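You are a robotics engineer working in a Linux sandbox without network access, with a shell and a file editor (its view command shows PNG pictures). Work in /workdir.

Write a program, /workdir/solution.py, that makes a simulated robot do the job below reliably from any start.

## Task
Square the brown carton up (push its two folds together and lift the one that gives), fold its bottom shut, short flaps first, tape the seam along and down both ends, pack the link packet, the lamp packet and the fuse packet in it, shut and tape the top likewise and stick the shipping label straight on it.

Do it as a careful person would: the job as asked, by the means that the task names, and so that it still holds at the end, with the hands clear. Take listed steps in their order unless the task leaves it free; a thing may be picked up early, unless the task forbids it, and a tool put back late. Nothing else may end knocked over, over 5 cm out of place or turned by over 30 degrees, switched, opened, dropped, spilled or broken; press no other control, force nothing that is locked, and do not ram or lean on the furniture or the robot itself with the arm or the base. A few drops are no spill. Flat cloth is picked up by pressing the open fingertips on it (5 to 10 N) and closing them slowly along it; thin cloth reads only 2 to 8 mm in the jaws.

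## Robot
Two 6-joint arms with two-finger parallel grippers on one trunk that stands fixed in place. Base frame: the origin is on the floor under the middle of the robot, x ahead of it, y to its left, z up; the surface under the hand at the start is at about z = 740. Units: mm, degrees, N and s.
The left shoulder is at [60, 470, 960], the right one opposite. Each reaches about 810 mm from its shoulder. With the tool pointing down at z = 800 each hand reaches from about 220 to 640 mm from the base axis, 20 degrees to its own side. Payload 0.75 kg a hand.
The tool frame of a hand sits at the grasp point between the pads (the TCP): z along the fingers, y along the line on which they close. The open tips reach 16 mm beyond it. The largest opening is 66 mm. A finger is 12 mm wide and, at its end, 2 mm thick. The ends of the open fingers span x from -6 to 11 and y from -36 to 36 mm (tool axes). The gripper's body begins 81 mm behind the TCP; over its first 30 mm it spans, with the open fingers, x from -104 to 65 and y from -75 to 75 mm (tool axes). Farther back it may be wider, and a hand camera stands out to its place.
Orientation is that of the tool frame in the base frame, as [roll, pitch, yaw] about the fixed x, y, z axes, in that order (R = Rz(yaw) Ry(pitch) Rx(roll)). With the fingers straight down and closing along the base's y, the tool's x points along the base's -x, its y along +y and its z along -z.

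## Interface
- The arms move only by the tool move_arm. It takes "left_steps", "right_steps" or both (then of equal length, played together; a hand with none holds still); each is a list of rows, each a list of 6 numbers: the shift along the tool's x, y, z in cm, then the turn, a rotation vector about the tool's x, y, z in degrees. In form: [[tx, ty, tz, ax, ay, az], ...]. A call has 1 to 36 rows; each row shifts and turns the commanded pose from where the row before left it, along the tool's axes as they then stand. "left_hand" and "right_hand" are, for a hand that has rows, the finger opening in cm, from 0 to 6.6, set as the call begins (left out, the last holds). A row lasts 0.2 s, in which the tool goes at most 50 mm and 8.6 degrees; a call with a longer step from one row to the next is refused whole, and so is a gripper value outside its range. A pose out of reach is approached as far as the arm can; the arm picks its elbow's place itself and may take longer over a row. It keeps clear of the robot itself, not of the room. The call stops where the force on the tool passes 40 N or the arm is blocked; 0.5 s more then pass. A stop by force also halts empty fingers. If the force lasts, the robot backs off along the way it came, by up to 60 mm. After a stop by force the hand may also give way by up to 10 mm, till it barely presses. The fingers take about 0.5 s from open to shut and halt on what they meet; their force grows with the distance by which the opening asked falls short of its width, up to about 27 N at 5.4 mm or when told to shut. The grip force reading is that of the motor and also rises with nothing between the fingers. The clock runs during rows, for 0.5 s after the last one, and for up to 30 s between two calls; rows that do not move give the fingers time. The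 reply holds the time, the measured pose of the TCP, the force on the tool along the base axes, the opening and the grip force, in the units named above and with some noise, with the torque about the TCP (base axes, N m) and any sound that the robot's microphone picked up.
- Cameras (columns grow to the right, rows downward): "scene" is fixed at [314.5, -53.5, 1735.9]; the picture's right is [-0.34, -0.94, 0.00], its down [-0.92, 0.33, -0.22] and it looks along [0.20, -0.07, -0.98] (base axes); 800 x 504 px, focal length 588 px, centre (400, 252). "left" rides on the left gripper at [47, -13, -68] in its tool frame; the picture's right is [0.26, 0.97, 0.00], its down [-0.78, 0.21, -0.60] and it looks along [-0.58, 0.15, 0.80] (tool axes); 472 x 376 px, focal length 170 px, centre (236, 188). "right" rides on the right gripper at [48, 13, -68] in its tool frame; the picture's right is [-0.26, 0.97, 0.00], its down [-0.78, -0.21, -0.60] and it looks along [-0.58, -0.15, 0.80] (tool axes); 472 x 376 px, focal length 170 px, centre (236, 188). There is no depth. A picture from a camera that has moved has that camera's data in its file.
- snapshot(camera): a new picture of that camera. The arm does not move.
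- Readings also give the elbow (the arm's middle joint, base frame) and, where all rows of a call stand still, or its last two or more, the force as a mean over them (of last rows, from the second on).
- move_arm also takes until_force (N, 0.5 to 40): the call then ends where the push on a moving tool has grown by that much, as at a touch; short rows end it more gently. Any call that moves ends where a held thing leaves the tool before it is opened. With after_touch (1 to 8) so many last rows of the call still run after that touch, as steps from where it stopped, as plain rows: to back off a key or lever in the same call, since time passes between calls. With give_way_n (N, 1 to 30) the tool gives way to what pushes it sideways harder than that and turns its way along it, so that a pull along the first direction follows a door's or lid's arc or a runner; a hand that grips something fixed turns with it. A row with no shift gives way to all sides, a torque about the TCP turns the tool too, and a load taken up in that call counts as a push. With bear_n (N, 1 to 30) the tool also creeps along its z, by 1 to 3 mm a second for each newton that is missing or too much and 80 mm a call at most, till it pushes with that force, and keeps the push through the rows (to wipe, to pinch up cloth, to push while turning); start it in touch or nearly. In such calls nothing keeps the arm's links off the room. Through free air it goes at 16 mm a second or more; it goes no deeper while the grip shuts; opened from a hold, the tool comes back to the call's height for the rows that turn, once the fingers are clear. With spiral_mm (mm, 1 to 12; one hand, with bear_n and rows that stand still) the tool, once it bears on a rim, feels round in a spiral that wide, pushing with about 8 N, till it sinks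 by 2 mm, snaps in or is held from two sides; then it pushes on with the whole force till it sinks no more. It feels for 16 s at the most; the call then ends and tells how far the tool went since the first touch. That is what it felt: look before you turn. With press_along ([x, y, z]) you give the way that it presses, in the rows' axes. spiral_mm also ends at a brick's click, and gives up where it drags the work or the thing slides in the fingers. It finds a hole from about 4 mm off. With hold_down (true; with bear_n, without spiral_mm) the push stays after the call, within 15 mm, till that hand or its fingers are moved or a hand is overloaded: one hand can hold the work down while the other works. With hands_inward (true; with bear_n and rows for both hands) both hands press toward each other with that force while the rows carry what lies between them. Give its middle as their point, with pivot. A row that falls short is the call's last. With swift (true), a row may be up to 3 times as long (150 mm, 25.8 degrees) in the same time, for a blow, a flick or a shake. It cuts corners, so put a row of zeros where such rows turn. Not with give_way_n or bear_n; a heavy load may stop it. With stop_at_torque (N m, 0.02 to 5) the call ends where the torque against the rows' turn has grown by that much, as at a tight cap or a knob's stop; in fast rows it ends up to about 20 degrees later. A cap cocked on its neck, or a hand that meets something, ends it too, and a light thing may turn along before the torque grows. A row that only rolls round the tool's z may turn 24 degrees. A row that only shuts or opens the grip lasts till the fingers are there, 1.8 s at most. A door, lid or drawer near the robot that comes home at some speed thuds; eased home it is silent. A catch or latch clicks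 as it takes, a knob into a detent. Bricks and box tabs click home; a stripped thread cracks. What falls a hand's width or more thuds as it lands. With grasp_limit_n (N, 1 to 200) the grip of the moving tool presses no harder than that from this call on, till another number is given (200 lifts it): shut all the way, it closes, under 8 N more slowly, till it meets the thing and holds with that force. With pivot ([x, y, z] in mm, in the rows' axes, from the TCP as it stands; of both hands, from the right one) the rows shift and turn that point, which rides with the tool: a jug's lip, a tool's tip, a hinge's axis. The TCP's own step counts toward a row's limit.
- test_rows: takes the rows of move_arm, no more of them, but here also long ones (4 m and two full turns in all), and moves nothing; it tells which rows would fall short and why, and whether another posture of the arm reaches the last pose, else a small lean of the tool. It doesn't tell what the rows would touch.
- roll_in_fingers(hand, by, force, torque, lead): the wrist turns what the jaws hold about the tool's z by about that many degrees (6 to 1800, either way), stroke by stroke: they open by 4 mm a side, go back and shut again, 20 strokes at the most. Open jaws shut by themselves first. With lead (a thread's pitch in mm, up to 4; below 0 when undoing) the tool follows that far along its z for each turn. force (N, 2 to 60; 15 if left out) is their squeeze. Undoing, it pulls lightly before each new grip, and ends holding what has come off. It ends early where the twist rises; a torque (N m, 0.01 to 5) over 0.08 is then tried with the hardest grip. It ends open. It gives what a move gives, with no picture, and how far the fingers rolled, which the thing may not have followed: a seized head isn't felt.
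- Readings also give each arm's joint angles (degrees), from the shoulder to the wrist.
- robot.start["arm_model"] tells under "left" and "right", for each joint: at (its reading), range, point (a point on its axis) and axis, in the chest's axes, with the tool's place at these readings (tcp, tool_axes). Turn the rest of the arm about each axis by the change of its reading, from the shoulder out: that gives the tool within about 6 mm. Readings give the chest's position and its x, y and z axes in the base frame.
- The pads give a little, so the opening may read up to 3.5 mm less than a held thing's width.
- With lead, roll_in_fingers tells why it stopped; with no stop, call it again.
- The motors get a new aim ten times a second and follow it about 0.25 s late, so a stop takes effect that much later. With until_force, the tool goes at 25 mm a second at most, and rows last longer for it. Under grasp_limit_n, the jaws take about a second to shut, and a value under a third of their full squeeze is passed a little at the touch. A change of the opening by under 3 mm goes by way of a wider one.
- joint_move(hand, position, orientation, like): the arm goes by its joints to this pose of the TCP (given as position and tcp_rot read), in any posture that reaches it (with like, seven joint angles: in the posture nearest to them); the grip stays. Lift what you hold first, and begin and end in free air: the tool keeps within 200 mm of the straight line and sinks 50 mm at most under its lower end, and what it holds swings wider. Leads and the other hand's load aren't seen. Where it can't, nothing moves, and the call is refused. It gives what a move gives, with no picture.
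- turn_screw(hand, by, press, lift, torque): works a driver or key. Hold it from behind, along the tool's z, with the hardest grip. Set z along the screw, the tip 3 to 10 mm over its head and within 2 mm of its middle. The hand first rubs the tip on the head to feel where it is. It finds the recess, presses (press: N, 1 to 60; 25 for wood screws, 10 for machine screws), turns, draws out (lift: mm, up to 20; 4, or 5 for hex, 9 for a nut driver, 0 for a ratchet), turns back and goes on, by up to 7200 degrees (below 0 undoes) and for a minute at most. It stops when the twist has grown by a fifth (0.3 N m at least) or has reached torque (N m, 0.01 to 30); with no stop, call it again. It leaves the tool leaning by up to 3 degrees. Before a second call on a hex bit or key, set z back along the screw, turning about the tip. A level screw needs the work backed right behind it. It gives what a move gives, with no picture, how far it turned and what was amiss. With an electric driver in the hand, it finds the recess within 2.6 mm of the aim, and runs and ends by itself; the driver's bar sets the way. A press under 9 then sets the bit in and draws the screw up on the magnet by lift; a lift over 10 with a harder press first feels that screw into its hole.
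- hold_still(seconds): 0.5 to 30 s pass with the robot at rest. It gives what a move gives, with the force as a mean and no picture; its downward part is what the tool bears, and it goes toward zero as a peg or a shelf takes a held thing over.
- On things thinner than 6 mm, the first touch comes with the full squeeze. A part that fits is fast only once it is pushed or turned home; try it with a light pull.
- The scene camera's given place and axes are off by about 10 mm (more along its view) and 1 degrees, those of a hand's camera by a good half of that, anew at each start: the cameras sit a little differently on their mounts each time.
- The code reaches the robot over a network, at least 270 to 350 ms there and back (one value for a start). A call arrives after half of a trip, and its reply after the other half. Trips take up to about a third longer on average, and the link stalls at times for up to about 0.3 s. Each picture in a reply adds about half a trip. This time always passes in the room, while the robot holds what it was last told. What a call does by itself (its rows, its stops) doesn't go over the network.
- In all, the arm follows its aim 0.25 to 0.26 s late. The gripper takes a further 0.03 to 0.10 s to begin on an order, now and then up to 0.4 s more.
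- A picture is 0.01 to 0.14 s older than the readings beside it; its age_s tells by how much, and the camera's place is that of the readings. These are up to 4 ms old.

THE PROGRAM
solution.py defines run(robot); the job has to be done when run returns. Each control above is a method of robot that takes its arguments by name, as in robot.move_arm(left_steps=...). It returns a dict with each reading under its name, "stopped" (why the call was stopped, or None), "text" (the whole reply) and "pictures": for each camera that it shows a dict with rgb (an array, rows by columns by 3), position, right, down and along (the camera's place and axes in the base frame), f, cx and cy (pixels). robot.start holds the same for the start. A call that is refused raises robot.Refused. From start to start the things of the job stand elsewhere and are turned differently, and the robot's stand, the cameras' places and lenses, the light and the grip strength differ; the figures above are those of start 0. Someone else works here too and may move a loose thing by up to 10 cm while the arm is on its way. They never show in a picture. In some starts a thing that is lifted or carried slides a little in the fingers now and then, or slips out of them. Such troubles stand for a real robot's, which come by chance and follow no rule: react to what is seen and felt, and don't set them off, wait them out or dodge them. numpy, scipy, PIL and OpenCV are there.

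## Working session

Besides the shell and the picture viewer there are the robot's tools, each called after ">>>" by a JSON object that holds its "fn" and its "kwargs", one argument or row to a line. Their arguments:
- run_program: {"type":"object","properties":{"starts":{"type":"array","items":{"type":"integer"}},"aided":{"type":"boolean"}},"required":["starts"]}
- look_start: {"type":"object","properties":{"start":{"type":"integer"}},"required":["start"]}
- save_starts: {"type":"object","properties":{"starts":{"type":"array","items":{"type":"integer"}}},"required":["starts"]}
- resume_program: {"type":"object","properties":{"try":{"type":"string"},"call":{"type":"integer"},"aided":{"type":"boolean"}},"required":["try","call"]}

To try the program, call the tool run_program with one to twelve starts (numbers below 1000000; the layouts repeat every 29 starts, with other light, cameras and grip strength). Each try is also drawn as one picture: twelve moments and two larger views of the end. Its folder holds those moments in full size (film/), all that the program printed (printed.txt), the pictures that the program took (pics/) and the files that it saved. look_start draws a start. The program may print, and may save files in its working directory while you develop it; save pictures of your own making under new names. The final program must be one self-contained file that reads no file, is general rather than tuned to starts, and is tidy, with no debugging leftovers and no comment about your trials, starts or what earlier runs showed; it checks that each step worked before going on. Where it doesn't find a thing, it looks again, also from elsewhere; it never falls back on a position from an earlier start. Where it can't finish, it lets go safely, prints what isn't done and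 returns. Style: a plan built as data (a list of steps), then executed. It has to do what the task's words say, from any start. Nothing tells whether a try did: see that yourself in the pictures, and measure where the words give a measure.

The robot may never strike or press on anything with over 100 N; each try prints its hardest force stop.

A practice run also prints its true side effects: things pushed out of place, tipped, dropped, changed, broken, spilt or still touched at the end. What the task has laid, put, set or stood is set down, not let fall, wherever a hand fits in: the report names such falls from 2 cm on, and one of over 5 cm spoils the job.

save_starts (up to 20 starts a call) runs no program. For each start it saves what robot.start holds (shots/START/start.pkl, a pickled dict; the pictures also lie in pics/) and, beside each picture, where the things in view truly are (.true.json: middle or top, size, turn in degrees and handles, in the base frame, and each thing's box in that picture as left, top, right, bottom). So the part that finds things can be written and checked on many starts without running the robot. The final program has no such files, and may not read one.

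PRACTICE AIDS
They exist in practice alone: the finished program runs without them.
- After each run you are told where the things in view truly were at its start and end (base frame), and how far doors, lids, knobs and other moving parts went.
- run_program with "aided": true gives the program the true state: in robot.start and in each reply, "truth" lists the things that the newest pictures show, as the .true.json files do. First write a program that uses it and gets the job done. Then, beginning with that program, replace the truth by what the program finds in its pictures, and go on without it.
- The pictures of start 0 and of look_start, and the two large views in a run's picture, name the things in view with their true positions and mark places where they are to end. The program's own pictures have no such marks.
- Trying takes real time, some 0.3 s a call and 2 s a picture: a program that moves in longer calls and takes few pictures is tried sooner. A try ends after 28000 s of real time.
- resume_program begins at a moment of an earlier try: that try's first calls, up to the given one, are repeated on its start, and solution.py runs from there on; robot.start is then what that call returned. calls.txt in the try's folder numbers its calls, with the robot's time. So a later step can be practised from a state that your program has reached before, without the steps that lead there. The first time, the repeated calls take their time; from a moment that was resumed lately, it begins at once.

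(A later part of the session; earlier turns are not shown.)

```bash
cd /workdir && cat src/h_carton.py src/i_flaps.py
```

```text
# ---------------------------------------------------------------- squaring and turning the carton

# What the carton sweeps as it is squared, and where the left hand lies meanwhile, from the flat carton's middle.
SQUARING_ROOM = Solid([(x, y, z) for x, z in ((-170, 0), (170, 0), (170, 150), (-230, 150), (-288, 76))
                       for y in (-120, 120)])
LEFT_LANE = Solid([(x, side * y, z) for x, y in ((-170, 50), (-240, 80), (-295, 80), (-335, 36))
                   for side in (1, -1) for z in (0, 100)])


def stop(x, tilt, up=0.0):
    """The left hand with its fingertips on the table, in the frame of the left fold."""
    return tips_at((x, 0, 10 * np.sin(np.radians(tilt)) + up), tilted(tilt, 0), TOE)


def clamp(middle, out, roll, tilt, up):
    """Both hands' poses with the open fingertips against the carton's two end walls."""
    frame = middle @ pose(Y * up, spin(X * roll))
    return {name: frame @ tips_at(X * side * (LONG / 2 + CARD + out), tilted(tilt, 90 + 90 * side), TOE)
            for name, side in zip(HANDS, (-1, 1))}


class Squaring(Bench):
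    """Bringing the flat carton into shape, and turning it over."""

    @property
    def left_fold(self):
        """On the table under the left fold of the lying carton: x toward the right fold."""
        return carton_model(self.carton)[1][0][1] @ pose(-CARD * Z)

    def choose_stations(self):
        """Where the carton is worked on: clear of feeder and gun, and near the robot, where both arms reach."""
        others = self.things("carton", *PACKETS)

        def cost(place):
            T = on_table(*place)
            parts = [(SQUARING_ROOM, T), (LEFT_LANE, T)] + open_hand(T @ tips_at((190, 0, 5), tilted(30, 180, 90)), 15)
            room = min(clearance(parts, others), clearance(others, parts), at(inv(self.table), T[:3, 3])[0] - 40)
            return 20 * max(0, 18 - room) + abs(place[0] - 365) + abs(place[1] - min(-160, left_edge - 436)) / 2

        (edge, left_edge), feeder = self.table[:2, 3], skin(parts_of("label", self.places["label"]))[:, 0].min()
        self.stations = {
            "flat": np.array(min(itertools.product(range(300, 420, 5), range(-195, -100, 5), [-90.0]), key=cost)),
            "turning": np.array([max(385, edge + 90), -160, -90.0]),
            "taping": np.array([max(355, edge + 80), np.interp(edge, (300, 345), (-178, -162)), -90.0]),
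            "packing": np.array([min(max(355, edge + 60), feeder - 92), -5, -90.0])}

    def sliding_ways(self):
        """Fingertip poses that slide the flat carton to its place or, if the left hand is too far, nearer to that."""
        def way(place, spot, R):
            frames = [on_table(*between) for between in np.linspace(self.carton[PLACE], place, 9)]
            return [tips_at(at(T, spot), R, HEEL) for T in [shifted(frames[0], 40 * Z)] + frames]

        for spot, tilt, toward in itertools.product(((-70, 0, 12), (-70, -80, 12), (-70, 80, 12)), (25, 38, 50), (-80, -45)):
            left = way(self.stations["flat"], spot, tilted(tilt, toward))
            if self.left.entry(left) is not None and min(
                    clearance(open_hand(tool), self.things("carton")) for tool in left) > 8:
                return {"left": left, "right": way(self.stations["flat"], (150, 0, 12), tilted(12, 60))}
        return {"right": way(self.carton[PLACE] + 70 * unit((self.stations["flat"] - self.carton[PLACE]) * (1, 1, 0)),
                             (60, 0, 12), tilted(8, 0))}

    def lay_straight(self):
        """Slide the flat carton to the place for squaring."""
        for _ in range(7):
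            self.park()
            self.locate(*HANDS, skew=0)
            if abs((self.carton[PLACE] - self.stations["flat"]) / (10, 12, 5)).max() < 1:
                return
            ways = self.sliding_ways()
            self.reach(**ways, **{name + "_hand": 0 for name in ways})
            if self.locate(skew=0) > 15:
                continue
            self.move(**{name: way[1] for name, way in ways.items()}, speed=60)
            self.move(push={name: -14 * Z for name in ways})
            self.move(**{name: way[2:] for name, way in ways.items()}, speed=70, rest=2, push={
                name: 5.5 * unit(np.diff(np.array(way)[1:, :3, 3], axis=0)) - 14 * Z for name, way in ways.items()})
            self.carton[PLACE] = self.stations["flat"]
            self.withdraw(*ways)
        raise Trouble("the flat carton does not come to lie straight")

    def brace(self, tilt, right, opening):
        """Set the left fingertips on the table against the left fold, and bring the right hand to its first pose.

        right gives that hand's poses in the frame of the fold, which is returned.
        """
        self.reach(left=self.left_fold @ [stop(-25, tilt, 60), stop(0, tilt), stop(0, 55)],
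                   right=self.left_fold @ right, left_hand=6.6, right_hand=6.6)
        if self.locate(*HANDS, skew=0.1) > 15:
            raise Trouble("the carton has moved")
        self.move(left=self.left_fold @ stop(-16, tilt, 8), right=self.left_fold @ right[1],
                  right_hand=opening / 10, speed=70)
        self.settle(*HANDS)
        return self.left_fold

    def push_folds(self):
        """Push the two folds together and lift the right one as it gives, till the walls lean the other way.

        Each hand rests on the table so that its pushing edge is as high as the hinge of its fold.
        """
        opening = (16.0, 17.5, 14.5)[self.squeezes % 3]
        edge = TIP + Y * (opening / 2 + 0.6)

        def right(skew, out=0.0, up=0.0):
            return tips_at(LONG * X + spin(-Y * skew) @ X * WIDE + (out, 0, CARD + up), tilted(30, 180, 90), edge)

        def squeeze(force, slope, down=8.0):
            along = fold[:3, :3] @ spin(-Y * slope) @ X
            return {"left": min(force, 19) * along * (1, 1, 0) - down * Z, "right": -force * along}

        def span():
            return np.linalg.norm(at(self.left.now, TOE) - at(self.right.now, edge))

        self.squeezes += 1
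        fold = self.brace(23, [right(0, 20, 60), right(0, 12, 14), right(FLAT_SKEW), right(118)], opening)
        self.move(left=fold @ stop(-8, 23), right=fold @ right(FLAT_SKEW, 8),
                  push={name: -3 * Z for name in HANDS}, speed=30, rest=3)
        self.move(left=fold @ stop(2, 23), right=fold @ right(FLAT_SKEW, -2), push=squeeze(13, 14, 3), speed=15, rest=2)
        flat = span()
        self.move(right=[fold @ pose(R=spin(-Y * a)) @ right(FLAT_SKEW) for a in (5, 10)],
                  push=squeeze(13, 11), speed=50, rest=1)
        for force in range(16, 35, 3):
            if span() < flat - 5:
                break
            if force > 31:
                self.move(push=squeeze(8, 11))
                self.move(right=fold @ right(FLAT_SKEW), speed=50)
                raise Trouble("the folds do not give")
            self.move(push=squeeze(force, 11), rest=1)
        skews = np.linspace(36, 118, 8)
        self.move(left=[fold @ stop(0, np.interp(a, (20, 95), (28, 55))) for a in skews],
                  right=[fold @ right(a, 0, -1) for a in skews], speed=50, rest=2,
                  push=by_hand([squeeze(np.interp(a, (36, 75), (11, 5)), 0.4 * a) for a in skews]))
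        self.move(right=[fold @ right(a) for a in (105, 92, 80)], push=squeeze(0, 0, 0), speed=60)
        self.move(left=fold @ [stop(-20, 55, 8), stop(-70, 45, 100)], right=fold @ [right(70, 25, 10), right(70, 70, 50)])
        self.carton = np.r_[at(fold, (112, 0, 0))[:2], self.carton[2], 0, 80, np.zeros(8)]

    def overbend(self):
        """Take the upper right edge between two fingers well beyond square and back, so that the creases yield."""
        def top(skew, up=0.0):
            corner = LONG * X + spin(-Y * skew) @ X * WIDE + Z * (2 * CARD + up)
            return tips_at(corner - 24 * X, tilted(np.interp(skew, (100, 145), (25, 5)), 180, 90), TIP + 22 * Y)

        def bend(angles):
            angles = np.linspace(*angles, int(abs(angles[1] - angles[0]) / 9) + 2)
            self.move(right=[fold @ top(a) for a in angles], speed=70, rest=2,
                      push={"right": [-np.interp(a, (70, 110), (3, 8)) * Z for a in angles]})

        start, halfway, skew = self.carton[SKEW], 116, 141
        fold = self.brace(55, [top(start, 50), top(start, 25), top(90), top(skew)], 44)
        self.move(left=fold @ stop(-5, 55, 6), right=fold @ top(start, 8), speed=40)
        self.move(left=fold @ stop(-5, 55), right=fold @ top(start), push={"left": -8 * Z, "right": -3 * Z}, speed=40)
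        bend((start, halfway))
        self.move(left=fold @ [stop(-15, 55, 8), stop(-150, 55, 120)], push={"left": 0 * Z})
        bend((halfway, skew))
        self.wait(1.5)
        self.move(right=[fold @ top(a) for a in np.linspace(skew, 90, 6)] + [fold @ top(90, 50)], speed=70,
                  push={"right": [-force * Z for force in (6, 5, 4, 3, 1, 0, 0)]})
        self.move(right=fold @ tips_at((320, 0, 200), tilted(20, 180, 90)), right_hand=6.6)
        self.carton[:2], self.carton[SKEW] = at(fold, (100, 0, 0))[:2], 90

    def square(self):
        self.locate(*HANDS, skew=15)
        if self.carton[SKEW] == FLAT_SKEW:
            self.lay_straight()
            self.push_folds()
            self.locate(*HANDS, skew=15)
        if self.carton[SKEW] == FLAT_SKEW:
            raise Trouble("the carton has stayed flat")
        for _ in range(4):
            if self.carton[SKEW] > 87:
                break
            self.overbend()
            self.locate(*HANDS, skew=15)
        if abs(self.carton[SKEW] - 90) > 7:
            raise Trouble(f"the carton's corners stand at {self.carton[SKEW]:.0f} degrees")

    def carry(self, place, roll, first=0.0, tilt=40.0, up=10.0):
        """Clamp the carton between both hands, turn it to a roll about its length and set it down at a place.

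        The hands begin rolled by about first, lean by tilt and hold it by up toward its top.
        """
        def way():
            states = np.linspace(self.carton, np.r_[place, roll, self.carton[SKEW:]], 7)
            middles = [shifted(carton_model(state)[0], 12 * Z) for state in states]
            return [self.middle] + middles + [shifted(middles[-1], -12 * Z)]

        def hands(middle, out=0.0, height=0.0):
            return clamp(shifted(middle, height * Z), out, first - before, tilt, up)

        before = self.carton[ROLL]
        for first in first + np.array([0, 10, 20, -10, 30]):
            ways = by_hand([hands(shifted(middle, 12 * X)) for middle in way()])
            if all(self.arms[name].entry(ways[name]) is not None for name in HANDS):
                break
        self.reach(**by_hand([hands(self.middle, 35, 70)] + [hands(middle) for middle in way()]),
                   left_hand=6.6, right_hand=6.6)
        if self.locate(*HANDS) > 20:
            raise Trouble("the carton has moved")
        middles = way()
        self.move(**hands(middles[0], 15))
        self.settle(*HANDS)
        self.move(**hands(middles[0]), speed=40)
        squeezes = [{"left": 5.5 * middle[:3, 0], "right": -5.5 * middle[:3, 0]} for middle in middles]
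        self.move(push=squeezes[0], rest=1)
        self.move(**by_hand([hands(middle) for middle in middles]), push=by_hand(squeezes), speed=55, turn=15, rest=1)
        self.carton[:4] = *place, roll
        self.move(push={name: 0 * Z for name in HANDS})
        self.move(**by_hand([hands(middles[-1], 30), hands(middles[-1], 40, 70)]), speed=80)
        self.locate(*HANDS, skew=3, flaps=3, rolls={before} - {roll})

    def stand(self, station, roll):
        """Have the carton stand at a station: bottom up with a roll of -90, upright with 90."""
        place, turning = self.stations[station], self.stations["turning"]
        turns = {(0, -90): (place, -90, 45, 72, 0), (-90, 90): (turning + 10 * X, 0, -55, 72, 0),
                 (0, 90): (turning, 90, -65, 72, 12)}
        self.locate(*HANDS, flaps=12, rolls={0, self.carton[ROLL] or roll} - {self.carton[ROLL]})
        for _ in range(6):
            if self.carton[ROLL] != roll:
                self.carry(*turns[self.carton[ROLL], roll])
            elif abs((self.carton[PLACE] - place) / (9, 12, 4)).max() > 1:
                self.carry(place, roll)
            else:
                return
        raise Trouble("the carton does not come to stand where it should")


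# ---------------------------------------------------------------- folding the flaps
# Places and poses here are in the rim's frame. A side is -1 for near or left, 1 for far or right.

SIDE = {"left": -1, "right": 1}
NEAR, FAR = -1, 1
HOLD = -25 * Z


def on_short(side, angle, r, off=0.0, y=0.0, slant=0.0):
    """The tool with its fingertips on a short flap that is folded by angle, r from its hinge."""
    tilt = np.interp(angle, (0, 90, 122), (50, 42, 35))
    toe = angle < 90 - tilt
    point = (side * LONG / 2, y, -4) + spin(-Y * side * angle) @ (side * (CARD + off), 0, r + 10 * toe)
    return tips_at(point, tilted(tilt, 90 + 90 * side + slant), TOE if toe else HEEL)


def on_long(side, x, angle, r, off=0.0):
    """A point on a long flap's outer face."""
    return (x, side * WIDE / 2, 0) + spin(X * side * angle) @ (0, side * (CARD + off), r)


def fork(short, near, off=0.0, out=0.0):
    """The left hand astride the near long flap, with its inner fingertip on the short flap."""
    return about(-Y * WIDE / 2, -X * near) @ shifted(on_short(-1, short, 36, off, -WIDE / 2 - 1), -out * X)


def on_far(angle, off=0.0):
    return tips_at(on_long(FAR, 15, angle, 60 - angle / 15, off), spin(X * (angle / 6 - 30)) @ tilted(42, 180), HEEL)


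def on_near(slant, tilt, angle, r, off=0.0):
    """The shut left fingers lie almost flat, so that reaching across the seam they hold both flaps."""
    return tips_at(on_long(NEAR, -28, angle, r, off + 3), tilted(tilt, slant, slant + 115))


class Folding(Bench):
    """Shutting the upper end of the carton."""

    def flap_index(self, side):
        return FLAPS[self.upper_end].start + (0 if side == self.upper_end else 2)

    def flap(self, side):
        return self.carton[self.flap_index(side)]

    def bear(self, direction, force):
        return self.rim[:3, :3] @ direction * force

    def holding(self, angle, r, off=0.0):
        """The left hand on the near flap, as nearly square to the seam as it can reach, in the base frame."""
        tilt, farthest = (64, 82) if r > 40 else (49 - 4 * self.upper_end, r)
        slant = next((slant for slant in range(76, 48, -2) if self.left.postures(
            shifted(self.rim @ on_near(slant, tilt, 90, farthest), (7, -10, 0)))), 48)
        return self.rim @ on_near(slant, tilt, angle, r, off)

    def hold_flaps(self, r):
        """Set the left fingers down on the shut flaps, r from the near hinge, and bear on them."""
        self.settle("left")
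        self.move(left=self.holding(90, r, -2), push={"left": -8 * Z}, speed=30, rest=2)
        self.left.anchor()
        self.move(push={"left": HOLD})
        self.make_up("left")

    def splay(self, side):
        """Bend a long flap outward, as it leans into the way of the short ones."""
        start = self.flap(side)
        way = [self.rim @ tips_at(on_long(side, 30, angle, 58, -CARD) + up * Z, tilted(25, 180, 90))
               for angle, up in ((start + 22, 45), (start + 22, 0), (-14 - start, 0), (12, 0), (12, 45))]
        self.reach(right=way, right_hand=0)
        self.move(right=way, speed=60)

    def fold_shorts(self):
        """Fold both short flaps in beyond square, so that they stay nearly shut."""
        self.locate(*HANDS, flaps=25)
        if max(self.flap(NEAR), self.flap(FAR)) > 30:
            return
        for side in (NEAR, FAR):
            if self.flap(side) > 3 and self.upper_end not in self.creased:
                self.splay(side)
                self.locate(*HANDS, flaps=8)
        angles = (0, 0, 10, 20, 30, 40, 50, 60, 75, 90, 105, 122)
        slant = {"left": np.interp(self.carton[0], (385, 425), (0, 22)), "right": 0}
        ways = {name: [self.rim @ on_short(side, a, 33, 20 * (k == 0), 0, slant[name]) for k, a in enumerate(angles)]
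                for name, side in SIDE.items()}
        self.reach(**ways, left_hand=2.8, right_hand=2.8)
        self.settle(*HANDS)
        self.move(**ways, speed=50, rest=2, push={
            name: [self.bear(spin(-Y * side * a) @ X, -side * np.interp(a, (0, 20, 50, 90), (0, 9, 9, 6))) for a in angles]
            for name, side in SIDE.items()})
        if max(gap(arm.now, arm.aimed)[0] for arm in self.arms.values()) > 18:
            raise Trouble("a short flap does not fold")
        self.creased.add(self.upper_end)
        self.move(**{name: [self.rim @ on_short(side, a, 33, 10 * (a < 60)) for a in (90, 70, 55)]
                     for name, side in SIDE.items()}, push={name: 0 * Z for name in HANDS}, speed=60)
        self.carton[FLAPS[self.upper_end]][1::2] = 80

    def catch_shorts(self):
        """Hold the short flaps down and tip the near long flap over them."""
        near = self.flap(NEAR)
        self.reach(left=self.rim @ [fork(55, near, 10, 55), fork(91, near), fork(89, 42)],
                   right=self.rim @ [on_short(1, 55, 45, 10, 25), on_far(0), on_far(90)], left_hand=2.8, right_hand=0)
        self.locate("left", flaps=3)
        near = self.flap(NEAR)
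        self.move(left=self.rim @ fork(55, near, 10, 45), right=self.rim @ on_short(1, 55, 45, 10, 25))
        self.settle(*HANDS)
        self.move(left=self.rim @ fork(55, near, 10), speed=70)
        self.move(left=self.rim @ [fork(a, near) for a in (70, 91)],
                  right=self.rim @ [on_short(1, a, 45, 0, 25) for a in (70, 97)],
                  push={name: -2 * Z for name in HANDS}, speed=40, rest=1)
        self.move(left=self.rim @ fork(89, near), left_hand=0, grasp_limit_n=200, rest=3)
        self.move(left=self.rim @ fork(89, 42), turn=20, rest=1)
        self.move(right=shifted(self.right.aimed, 100 * Z), push={"right": 0 * Z})

    def fold_longs(self):
        """Fold the far long flap, then the near one, and end with the left fingers holding both down."""
        if min(self.flap(NEAR), self.flap(FAR)) > 80:
            self.reach(left=[self.holding(90, 82, 30), self.holding(90, 82)], left_hand=0)
            self.hold_flaps(82)
            return
        forked, far = max(self.flap(NEAR), self.flap(FAR)) <= 30, self.flap(FAR)
        way = [shifted(on_far(far, 15), 45 * Z), on_far(far, 10), on_far(90)]
        if forked:
            self.catch_shorts()
        else:
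            self.reach(right=self.rim @ way, right_hand=0)
        self.move(right=self.rim @ way[:2])
        self.settle("right")
        yielded = 0 * Z
        for angles in np.split(np.linspace(far, 90, 9), 3):
            pushes = np.array([self.bear(spin(X * max(a - 10, 25)) @ Y, -9 * (a != far)) for a in angles])
            self.move(right=[shifted(self.rim @ on_far(a), yielded) for a in angles], speed=25,
                      push={"right": pushes, "left": (pushes * (-0.75, -0.75, 0) - 3 * Z) * forked})
            yielded = (at(self.left.now, TIP) - at(self.left.aimed, TIP)) * (1, 1, 0) * forked
            if np.linalg.norm(yielded) > 22:
                raise Trouble("the carton gives way to the push on its far flap")
        self.move(push={"right": -20 * Z}, rest=1)
        if at(inv(self.rim) @ self.right.now, HEEL)[2] > 17:
            raise Trouble("the far flap does not fold")
        if forked:
            self.move(left=self.rim @ fork(89, 25), push={"left": 0 * Z})
            self.move(left=self.rim @ fork(89, 25) @ pose(-9 * Y), left_hand=2.2, rest=1)
            self.move(left=self.rim @ fork(89, 25, 0, 45) @ pose((0, -9, -20)), speed=50)
            self.carton[self.flap_index(NEAR)] = 18
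        self.carton[self.flap_index(FAR)] = 90
        self.fold_near()

    def fold_near(self):
        def hover():
            near = self.flap(NEAR)
            return [shifted(self.holding(near, 55, 30), 25 * Z), self.holding(near, 55, 10), self.holding(90, 82)]

        self.reach(left=hover(), left_hand=0)
        self.locate("left", flaps=8)
        self.reach(left=hover())
        self.move(left=hover()[1])
        self.settle("left")
        angles = np.linspace(self.flap(NEAR), 90, 7)
        self.move(left=[self.holding(a, 55) for a in angles], speed=50, rest=1,
                  push={"left": [self.bear(spin(-X * a) @ Y, 7 * (a != angles[0])) for a in angles]})
        self.move(left=[self.holding(90, 55, 14), self.holding(90, 82, 16)], push={"left": 0 * Z}, speed=50, rest=1)
        self.hold_flaps(82)
        self.move(push={"right": 0 * Z})
        self.move(right=self.rim @ [on_far(90, 30), tips_at((150, 0, 90), tilted(25, 180))], right_hand=6.6)
        self.carton[FLAPS[self.upper_end]] = 90
        self.locate("right", flaps=12)
        if min(self.flap(NEAR), self.flap(FAR)) < 72:
            raise Trouble("the long flaps are not held down")
        self.carton[FLAPS[self.upper_end]] = 90
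```

```bash
cd /workdir && cat src/j_tape.py src/k_label.py src/z_job.py
```

```text
# ---------------------------------------------------------------- taping

PIVOT, GUN_GRIP, GUN_HEAD = np.array([3.0, 0, 11]), np.array([-85.0, -17, 28]), 153 * X
# The roller's way in the rim's frame: x, z, the hand's lean, the way it pushes (0 is along x, 90 down), how hard,
# and how far the roller then yields toward the gun's back, as the handle cants between the pads.
OVER_THE_TOP = ((90, 85, 45, 0, 0, 0), (-40, 70, 40, 0, 0, 0), (-138, 40, 28, 0, 0, 0), (-138, 0, 18, 0, 0, 0))
UP_THE_FIRST_END = ((-128, -55, 9, 0, 0, 0), (-114, -55, 5, 0, 9.5, 32), (-114, -20, 9, 0, 9.5, 32),
                    (-114, 2, 13, 0, 9.5, 32), (-110, 11, 16, 35, 10, 31), (-100, 15, 18, 65, 11, 29),
                    (-82, 14, 20, 90, 13, 28))
ALONG_THE_SEAM = ((-50, 14, 26, 90, 13, 28), (101, 14, 33, 90, 12, 28), (123, 2, 40, 90, 0, 0),
                  (126, -6, 70, 180, 0, 0), (126, -11, 85, 180, 0, 0))
DOWN_THE_LAST_END = ((111, -14, 85, 180, 9.5, -25), (111, -59, 84, 180, 9.5, -25))
OFF_THE_BLADE = ((116, -52, 65, 180, 3, -20), (170, -45, 45, 180, 0, -20), (220, 40, 35, 180, 0, -20))


def gun_in_hand(numbers):
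    """The gun's pose in the tool, from its shifts along the tool's x and z and its turns about y and x."""
    across, along, swing, pry = numbers
    return pose(PIVOT + (across, 0, along), spin((pry, swing, 0)) @ np.column_stack([Z, Y, -X])) @ pose(-GUN_GRIP)


def raising(place, angle, tilt, up=0.0):
    """The tool on the gun's handle while that is raised by angle about the head; it swivels between the pads."""
    return on_table(*place, up) @ tips_at(at(about(GUN_HEAD, Y * angle), GUN_GRIP), tilted(tilt, 0), PIVOT)


def tape_seen(view, rim, points):
    """For each point in the rim's frame, whether the picture shows it more orange than the card to both sides."""
    across = np.outer((-10, 0, 10, -50, -42, -34, 34, 42, 50), Y)
    tone = sample(cv2.GaussianBlur(view.tone, (0, 0), 1.2), view.project(at(rim, np.array(points)[:, None] + across)))
    orange = tone[..., 0] - tone[..., 1]
    card = np.median(orange[:, 3:], 1)
    return (np.median(orange[:, :3], 1) > card + 0.16) & (card > 0.65)


class Taping(Folding):
    """Taping the upper end with the gun in the right hand, while the left one holds the carton."""

    def gauge_gun(self):
        """Look how the gun sits in the hand; gives by how much it has swung past the fingers' line."""
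        view = self.look("right")
        view.blockers = []

        def parts(numbers):
            return placed(GUN, self.right.now @ gun_in_hand(numbers))

        def merit(found):
            handle, roll, _, plate = (view.cover([part]) > 0 for part in parts(found[1]))
            return found[0] + view.votes("tape", None)[roll & ~plate & ~handle].sum() / 6000

        share, numbers = max((fit([view], lambda p: parts(p)[:2], (1, 5, swing, 0), (3, 3, 5, 1.5), "red tape", None,
                                  (14, 10, 7, 5, 4)) for swing in range(-37, 20, 7)), key=merit)
        if share < 0.2 or abs(self.right.opening - 22) > 4:
            raise Trouble("the gun does not sit right in the hand")
        self.right.held = placed(GUN, gun_in_hand(numbers))
        self.roller = pose(at(gun_in_hand(numbers * (1, 1, 1, 0)), (143, -51, 29)), spin(Y * numbers[2]))
        return numbers[2]

    def take_gun(self):
        """Raise the gun by its handle, and tilt the hand till its weight has swung it in line with the fingers.

        For a carton that stands farther off, it is to swing a little beyond, which brings the wrist nearer.
        """
        def way():
            return [raising(self.places["gun"], *stop) for stop in (
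                (0, 0, 75), (0, 0), (12, 0), (25, 0), (40, 5), (55, 14), (55, 20, 50))]

        if "gun" not in self.places:
            self.find("gun", hands=("right",))
        self.reach(right=shifted(way()[0], 50 * Z), right_hand=6.6)
        self.find("gun", hands=("right",))
        self.reach(right=way())
        self.move(right=way()[1], right_hand=5, speed=80)
        self.settle("right")
        self.grip(6, 200, right=0)
        if abs(self.right.opening - 22) > 3:
            raise Trouble("the gun's handle is not in the fingers")
        lift, self.taken["right"] = way()[2:], ("gun", self.places.pop("gun"))
        self.homes.setdefault(*self.taken["right"])
        self.right.held = placed(GUN, gun_in_hand((1, 5, 0, 0)))
        self.move(right=lift, speed=90)
        tilt, wanted = 22, np.interp(self.carton[0], (355, 420), (-2, 10))
        for _ in range(4):
            self.move(right=tips_at((535, lift[-1][1, 3], TABLE + 300), tilted(tilt, 0)), rest=2)
            swing = self.gauge_gun()
            if swing > wanted - 4:
                return
            tilt = min(62, tilt - swing + wanted)

    def put_gun_back(self):
        """Lay the gun down head first where it was found, also if it has slipped out of the hand meanwhile."""
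        place, tilt = self.homes["gun"] - 5 * X, 26 + spin_of(self.roller)[1]
        self.right.spot = TIP
        way = [raising(place, *stop) for stop in ((64, tilt, 45), (64, tilt, -2), (56, 12, -2), (45, 0, -2),
                                                  (35, 0, -2), (25, 0, -2), (15, 0, -2), (7, 0, -2), (0, 0, -2))]
        self.reach(right=way)
        self.move(right=way, speed=80, rest=1)
        self.let_go("right", 50)
        self.places["gun"] = self.homes.pop("gun")
        self.move(right=raising(place, 0, 0, 125), right_hand=6.6)
        self.find("gun", hands=("right",))

    def roller_poses(self, stops, offset=(0, 0, 0)):
        """Tool poses for the roller's stops; the gun leans more where the arm cannot hold it so steep."""
        def tool(x, z, lean, cant):
            roller = pose(np.add((x, 0, z), offset), spin(Y * lean) @ tilted(0, 90))
            return self.rim @ roller @ inv(shifted(self.roller, cant * Y))

        def reachable(x, z, lean, cant):
            leans = (a for a in range(lean, lean + 14) if self.right.postures(tool(x, z, a - 0.7, cant)))
            return tool(x, z, next(leans, lean), cant)

        return [reachable(*stop[:3], stop[5]) for stop in stops]

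    def roll(self, stops, offset=(0, 0, 0), speed=35.0):
        """Take the roller through its stops while the left hand bears against it; gives how far off it ends."""
        pushes = np.array([self.bear(spin(Y * way) @ X, force) for *_, way, force, _ in stops])
        self.move(right=self.roller_poses(stops, offset), speed=speed, rest=1,
                  push={"right": pushes, "left": HOLD - pushes[0] * (0.65, 0.65, 0)})
        return (at(self.right.now, self.right.spot) - at(self.right.aimed, self.right.spot)) @ self.rim[:3, :3]

    def press_on(self, stop):
        """Press the roller on an end wall; gives the offset of its way at which it bears with the whole force."""
        offset, inward = np.zeros(3), spin(Y * stop[3]) @ X
        for _ in range(3):
            miss = self.roll([stop], offset)
            offset = offset + inward * max(miss @ inward, -3) - Y * 0.6 * (miss + offset)
            if miss @ inward < 7:
                break
        return offset + inward * 3 * self.strips[self.upper_end]

    def lay_tape(self):
        """Up the left end, along the seam and down the right end; the left hand makes way once the roller is on top."""
        self.reach(right=self.roller_poses(OVER_THE_TOP, 20 * Y)
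                   + self.roller_poses(UP_THE_FIRST_END + ALONG_THE_SEAM + DOWN_THE_LAST_END))
        self.gauge_gun()
        self.move(right=self.roller_poses(OVER_THE_TOP, 20 * Y) + self.roller_poses(UP_THE_FIRST_END[:1]), speed=110)
        self.gauge_gun()
        self.right.spot = self.roller[:3, 3]
        self.roll(UP_THE_FIRST_END[:1])
        self.settle("right")
        offset = self.press_on(UP_THE_FIRST_END[1])
        if self.roll(UP_THE_FIRST_END[2:], offset, 25)[0] < -20:
            raise Trouble("the roller does not get over the edge")
        self.move(push={"left": 0 * Z}, rest=1)
        self.move(left=[self.holding(90, 82, 18), self.holding(90, 20, 15)], speed=70)
        self.hold_flaps(20)
        self.locate(skew=0)
        self.roll(ALONG_THE_SEAM)
        self.roll(DOWN_THE_LAST_END[1:], self.press_on(DOWN_THE_LAST_END[0]), 22)
        self.roll(OFF_THE_BLADE, speed=90)
        self.strips[self.upper_end] += 1
        self.withdraw("left")

    def check_tape(self):
        """Each hand looks at its end wall; the seam may show in any picture."""
        self.reach(**{name: self.rim @ tips_at((side * 190, 0, 10), tilted(48, 90 + 90 * side))
                      for name, side in SIDE.items()}, left_hand=6.6, right_hand=6.6)
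        self.locate(*HANDS, flaps=12)
        if min(self.flap(NEAR), self.flap(FAR)) < 72:
            raise Trouble("the flaps have come open")
        self.carton[FLAPS[self.upper_end]] = 90
        views, depths = self.views(*HANDS), (11, 26, 46)[:3 if self.strips[self.upper_end] < 2 else 2]
        for view in views[1:]:
            if not tape_seen(view, self.rim, [(SIDE[view.name] * (LONG / 2 + CARD), 0, -d) for d in depths]).all():
                raise Trouble(f"tape is missing on the {view.name} end")
        seam = np.linspace((-90, 0, CARD), (90, 0, CARD), 10)
        seen = np.any([tape_seen(view, self.rim, seam) for view in views], 0)
        if not seen.all():
            self.park()
            if not (seen | tape_seen(self.look("scene"), self.rim, seam)).all():
                raise Trouble("tape is missing along the seam")


# ---------------------------------------------------------------- the label

LABEL_SPOT = pose((0, -35, CARD))       # in the rim's frame: along the seam, on the near half
LABEL_GRIP = -35 * X


def on_label(point, tilt, skew):
    """The tool with its pads above and below the label, in the label's frame; skew turns it in their plane."""
    return tips_at(point, tilted(tilt, 0, 90) @ spin(Y * skew))


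def label_in_hand(skew, numbers):
    """The held label's pose in the tool, from how far it has slid along and across, drooped and turned."""
    along, across, droop, turn = numbers
    return (inv(on_label(0 * X, 90, skew)) @ pose(R=spin(Y * droop) @ spin(Z * turn))
            @ pose((along, across, 0) - LABEL_GRIP))


class Labelling(Folding, Squaring):
    """The left hand peels the label off and lays it down; the right one presses it on."""

    def peeling_way(self, skew):
        T = on_table(*self.places["label"], FEEDER_TOP)
        return [T @ on_label((x, 0, z), 68, skew) for x, z in ((-100, 35), (-68, 3), (-35, -2), (-65, 0), (-135, 12),
                                                             (-135, 110))]

    def laying_way(self, skew, sits=(0, 0, 0, 0)):
        """Down along an arc about the label's far end, which touches first."""
        along, across, _, turn = sits
        T = self.rim @ LABEL_SPOT @ pose((50, -across, 0), spin(-Z * turn))
        return [T @ on_label(spin(Y * angle) @ -X * (84 + along) + up * Z, 52, skew)
                for angle, up in ((46, 25), (46, 0), (35, 0), (20, 0), (10, 0), (3, 0))]

    def dab(self, x, z=0.0):
        """The right fingertips on or over the label."""
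        return self.rim @ LABEL_SPOT @ tips_at((x, 0, z), tilted(25, 180), HEEL)

    def gauge_label(self, skew):
        """Look how the label sits in the left hand."""
        self.left.held = []
        share, sits = best_fit(self.views("right"), lambda p: [(LABEL, self.left.now @ label_in_hand(skew, p))],
                               [(0, 0, 8, turn) for turn in (0, -12, 12)], (4, 6, 5, 8), "white", None, (14, 9, 5, 3))
        if share < 0.2:
            raise Trouble("the label is not in the fingers")
        self.left.held = [(LABEL, label_in_hand(skew, sits))]
        return sits

    def label_skew(self):
        """The least by which the hand must take the label askew in order to reach it."""
        for skew in sorted(range(-25, 46, 5), key=abs):
            if self.left.entry([shifted(tool, (10, -10, 0)) for tool in self.peeling_way(skew)]) is not None:
                return skew
        raise Trouble("the label is out of reach")

    def peel_label(self):
        self.park()
        self.find("label")
        skew = self.label_skew()
        if abs(skew) > 5:
            self.stations["labelling"] = self.stations["taping"] + skew * Z
            self.stand("labelling", 90)
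            self.park()
        self.reach(left=self.peeling_way(skew), left_hand=6.6)
        self.find("label", hands=("left",))
        way = self.peeling_way(skew)
        self.reach(left=way)
        self.move(left=way[1], left_hand=2.4, speed=60)
        self.settle("left")
        self.move(left=way[2], speed=40)
        self.settle("left")
        self.grip(5, 200, left=0)
        self.taken["left"] = ("label", skew)
        self.move(left=way[3:], speed=40)
        self.left.held = [(LABEL, label_in_hand(skew, (0, 0, 8, 0)))]

    def lay_label(self):
        if self.labelled:
            return
        if "left" in self.taken and find_label(self.views())[0] > 0.3:
            self.let_go("left", 66)
        if "left" not in self.taken:
            self.peel_label()
        skew = self.taken["left"][1]
        self.reach(right=[self.dab(125, 45), self.dab(-40)], right_hand=6.6)
        self.locate("right")
        way = self.laying_way(skew)
        self.reach(left=[shifted(way[0], self.bear(X, -60) + 40 * Z), *way])
        self.move(left=way[0], speed=70)
        way = self.laying_way(skew, self.gauge_label(skew))
        self.move(left=way[0], speed=40)
        self.settle("left")
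        self.move(left=way[1:], speed=40, rest=1)
        self.move(right=self.dab(20, 22), right_hand=3)
        self.move(right=self.dab(20), push={"right": -8 * Z}, speed=40, rest=2)
        self.labelled = True
        self.let_go("left", 6)
        self.move(left=shifted(way[-1], self.bear(X, -30)), speed=30)
        self.move(left=shifted(way[-1], self.bear(X, -110) + 70 * Z))
        self.move(right=self.dab(20, 15), push={"right": 0 * Z})

    def press_label(self):
        places = (0, -20, -40, 40)
        way = [self.dab(x, z) for x in places for z in (12, 0, 0, 12)]
        self.reach(right=way, right_hand=3)
        self.move(right=way, push={"right": [-force * Z for _ in places for force in (0, 3, 9, 0)]}, speed=60)
        self.move(right=self.dab(110, 70), right_hand=6.6)

    def check_label(self):
        self.park("left")
        self.locate("right")
        share, (along, across, turn) = fit(
            self.views("right"), lambda p: [(LABEL, self.rim @ LABEL_SPOT @ pose((*p[:2], 0), spin(Z * p[2])))],
            (0, 0, 0), (12, 12, 8), "white", None, (16, 10, 5, 3))
        if share < 0.4 or abs(turn) > 8 or max(abs(along) - 35, -across) > 12:
            raise Trouble("the label does not lie straight on the carton")


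# ---------------------------------------------------------------- the job

class Job(Packing, Taping, Labelling):
    def __init__(self, robot):
        super().__init__(robot)
        self.stations, self.homes, self.squeezes, self.labelled = {}, {}, 0, False
        self.packed, self.roller, self.strips = [], np.eye(4), collections.Counter()

    def recover(self):
        """After a mishap: put down what is held and bring the hands clear."""
        for hand, arm in self.arms.items():
            name = self.taken.get(hand, [None])[0]
            if name != "label" and arm.opening < 12 and name:
                self.let_go(hand, 30)
            elif not name and self.carton is not None:
                self.grip(**{hand: min(66, arm.opening + 20)})
        self.withdraw(*HANDS)
        for hand, (name, place) in list(self.taken.items()):
            if name in PACKETS:
                self.set_packet(name, hand, place)
            elif name == "gun":
                self.put_gun_back()
        self.park()


# A step's actions, each with its arguments, are begun again from the first one if any of them fails.
Step = collections.namedtuple("Step", "what actions tries", defaults=(4,))
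SHUT_AND_TAPE = [(Job.fold_shorts,), (Job.fold_longs,), (Job.take_gun,), (Job.lay_tape,), (Job.put_gun_back,),
                 (Job.check_tape,)]
PLAN = [
    Step("look the table over", [(Job.survey,), (Job.choose_stations,)]),
    Step("lay the packets aside", [(Job.make_room,)]),
    Step("square the carton up", [(Job.square,)], tries=6),
    Step("shut and tape its bottom", [(Job.stand, "taping", -90), *SHUT_AND_TAPE], tries=5),
    Step("turn it over", [(Job.stand, "packing", 90)]),
    *(Step(f"pack the {name} packet", [(Job.stand, "packing", 90), (Job.pack, name)]) for name in PACKETS),
    Step("shut and tape its top", [(Job.stand, "taping", 90), *SHUT_AND_TAPE], tries=5),
    Step("lay the label on", [(Job.lay_label,)]),
    Step("press the label on and see that it is straight", [(Job.press_label,), (Job.check_label,)], tries=2),
    Step("bring the hands clear", [(Job.park,)]),
]


def attempt(job, step):
    """Try a step till it has worked; gives whether it has."""
    for _ in range(step.tries):
        try:
            for action, *arguments in step.actions:
                action(job, *arguments)
            return True
        except (Trouble, job.robot.Refused) as error:
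            print(f"Trying to {step.what}: {error}.")
        for _ in range(2):
            with contextlib.suppress(Trouble, job.robot.Refused):
                job.recover()
                break
    return False


def run(robot):
    job = Job(robot)
    for done, step in enumerate(PLAN):
        if not attempt(job, step):
            print("Not done: " + "; ".join(rest.what for rest in PLAN[done:]) + ".")
            return
    print("The carton is packed, taped and labelled.")
```

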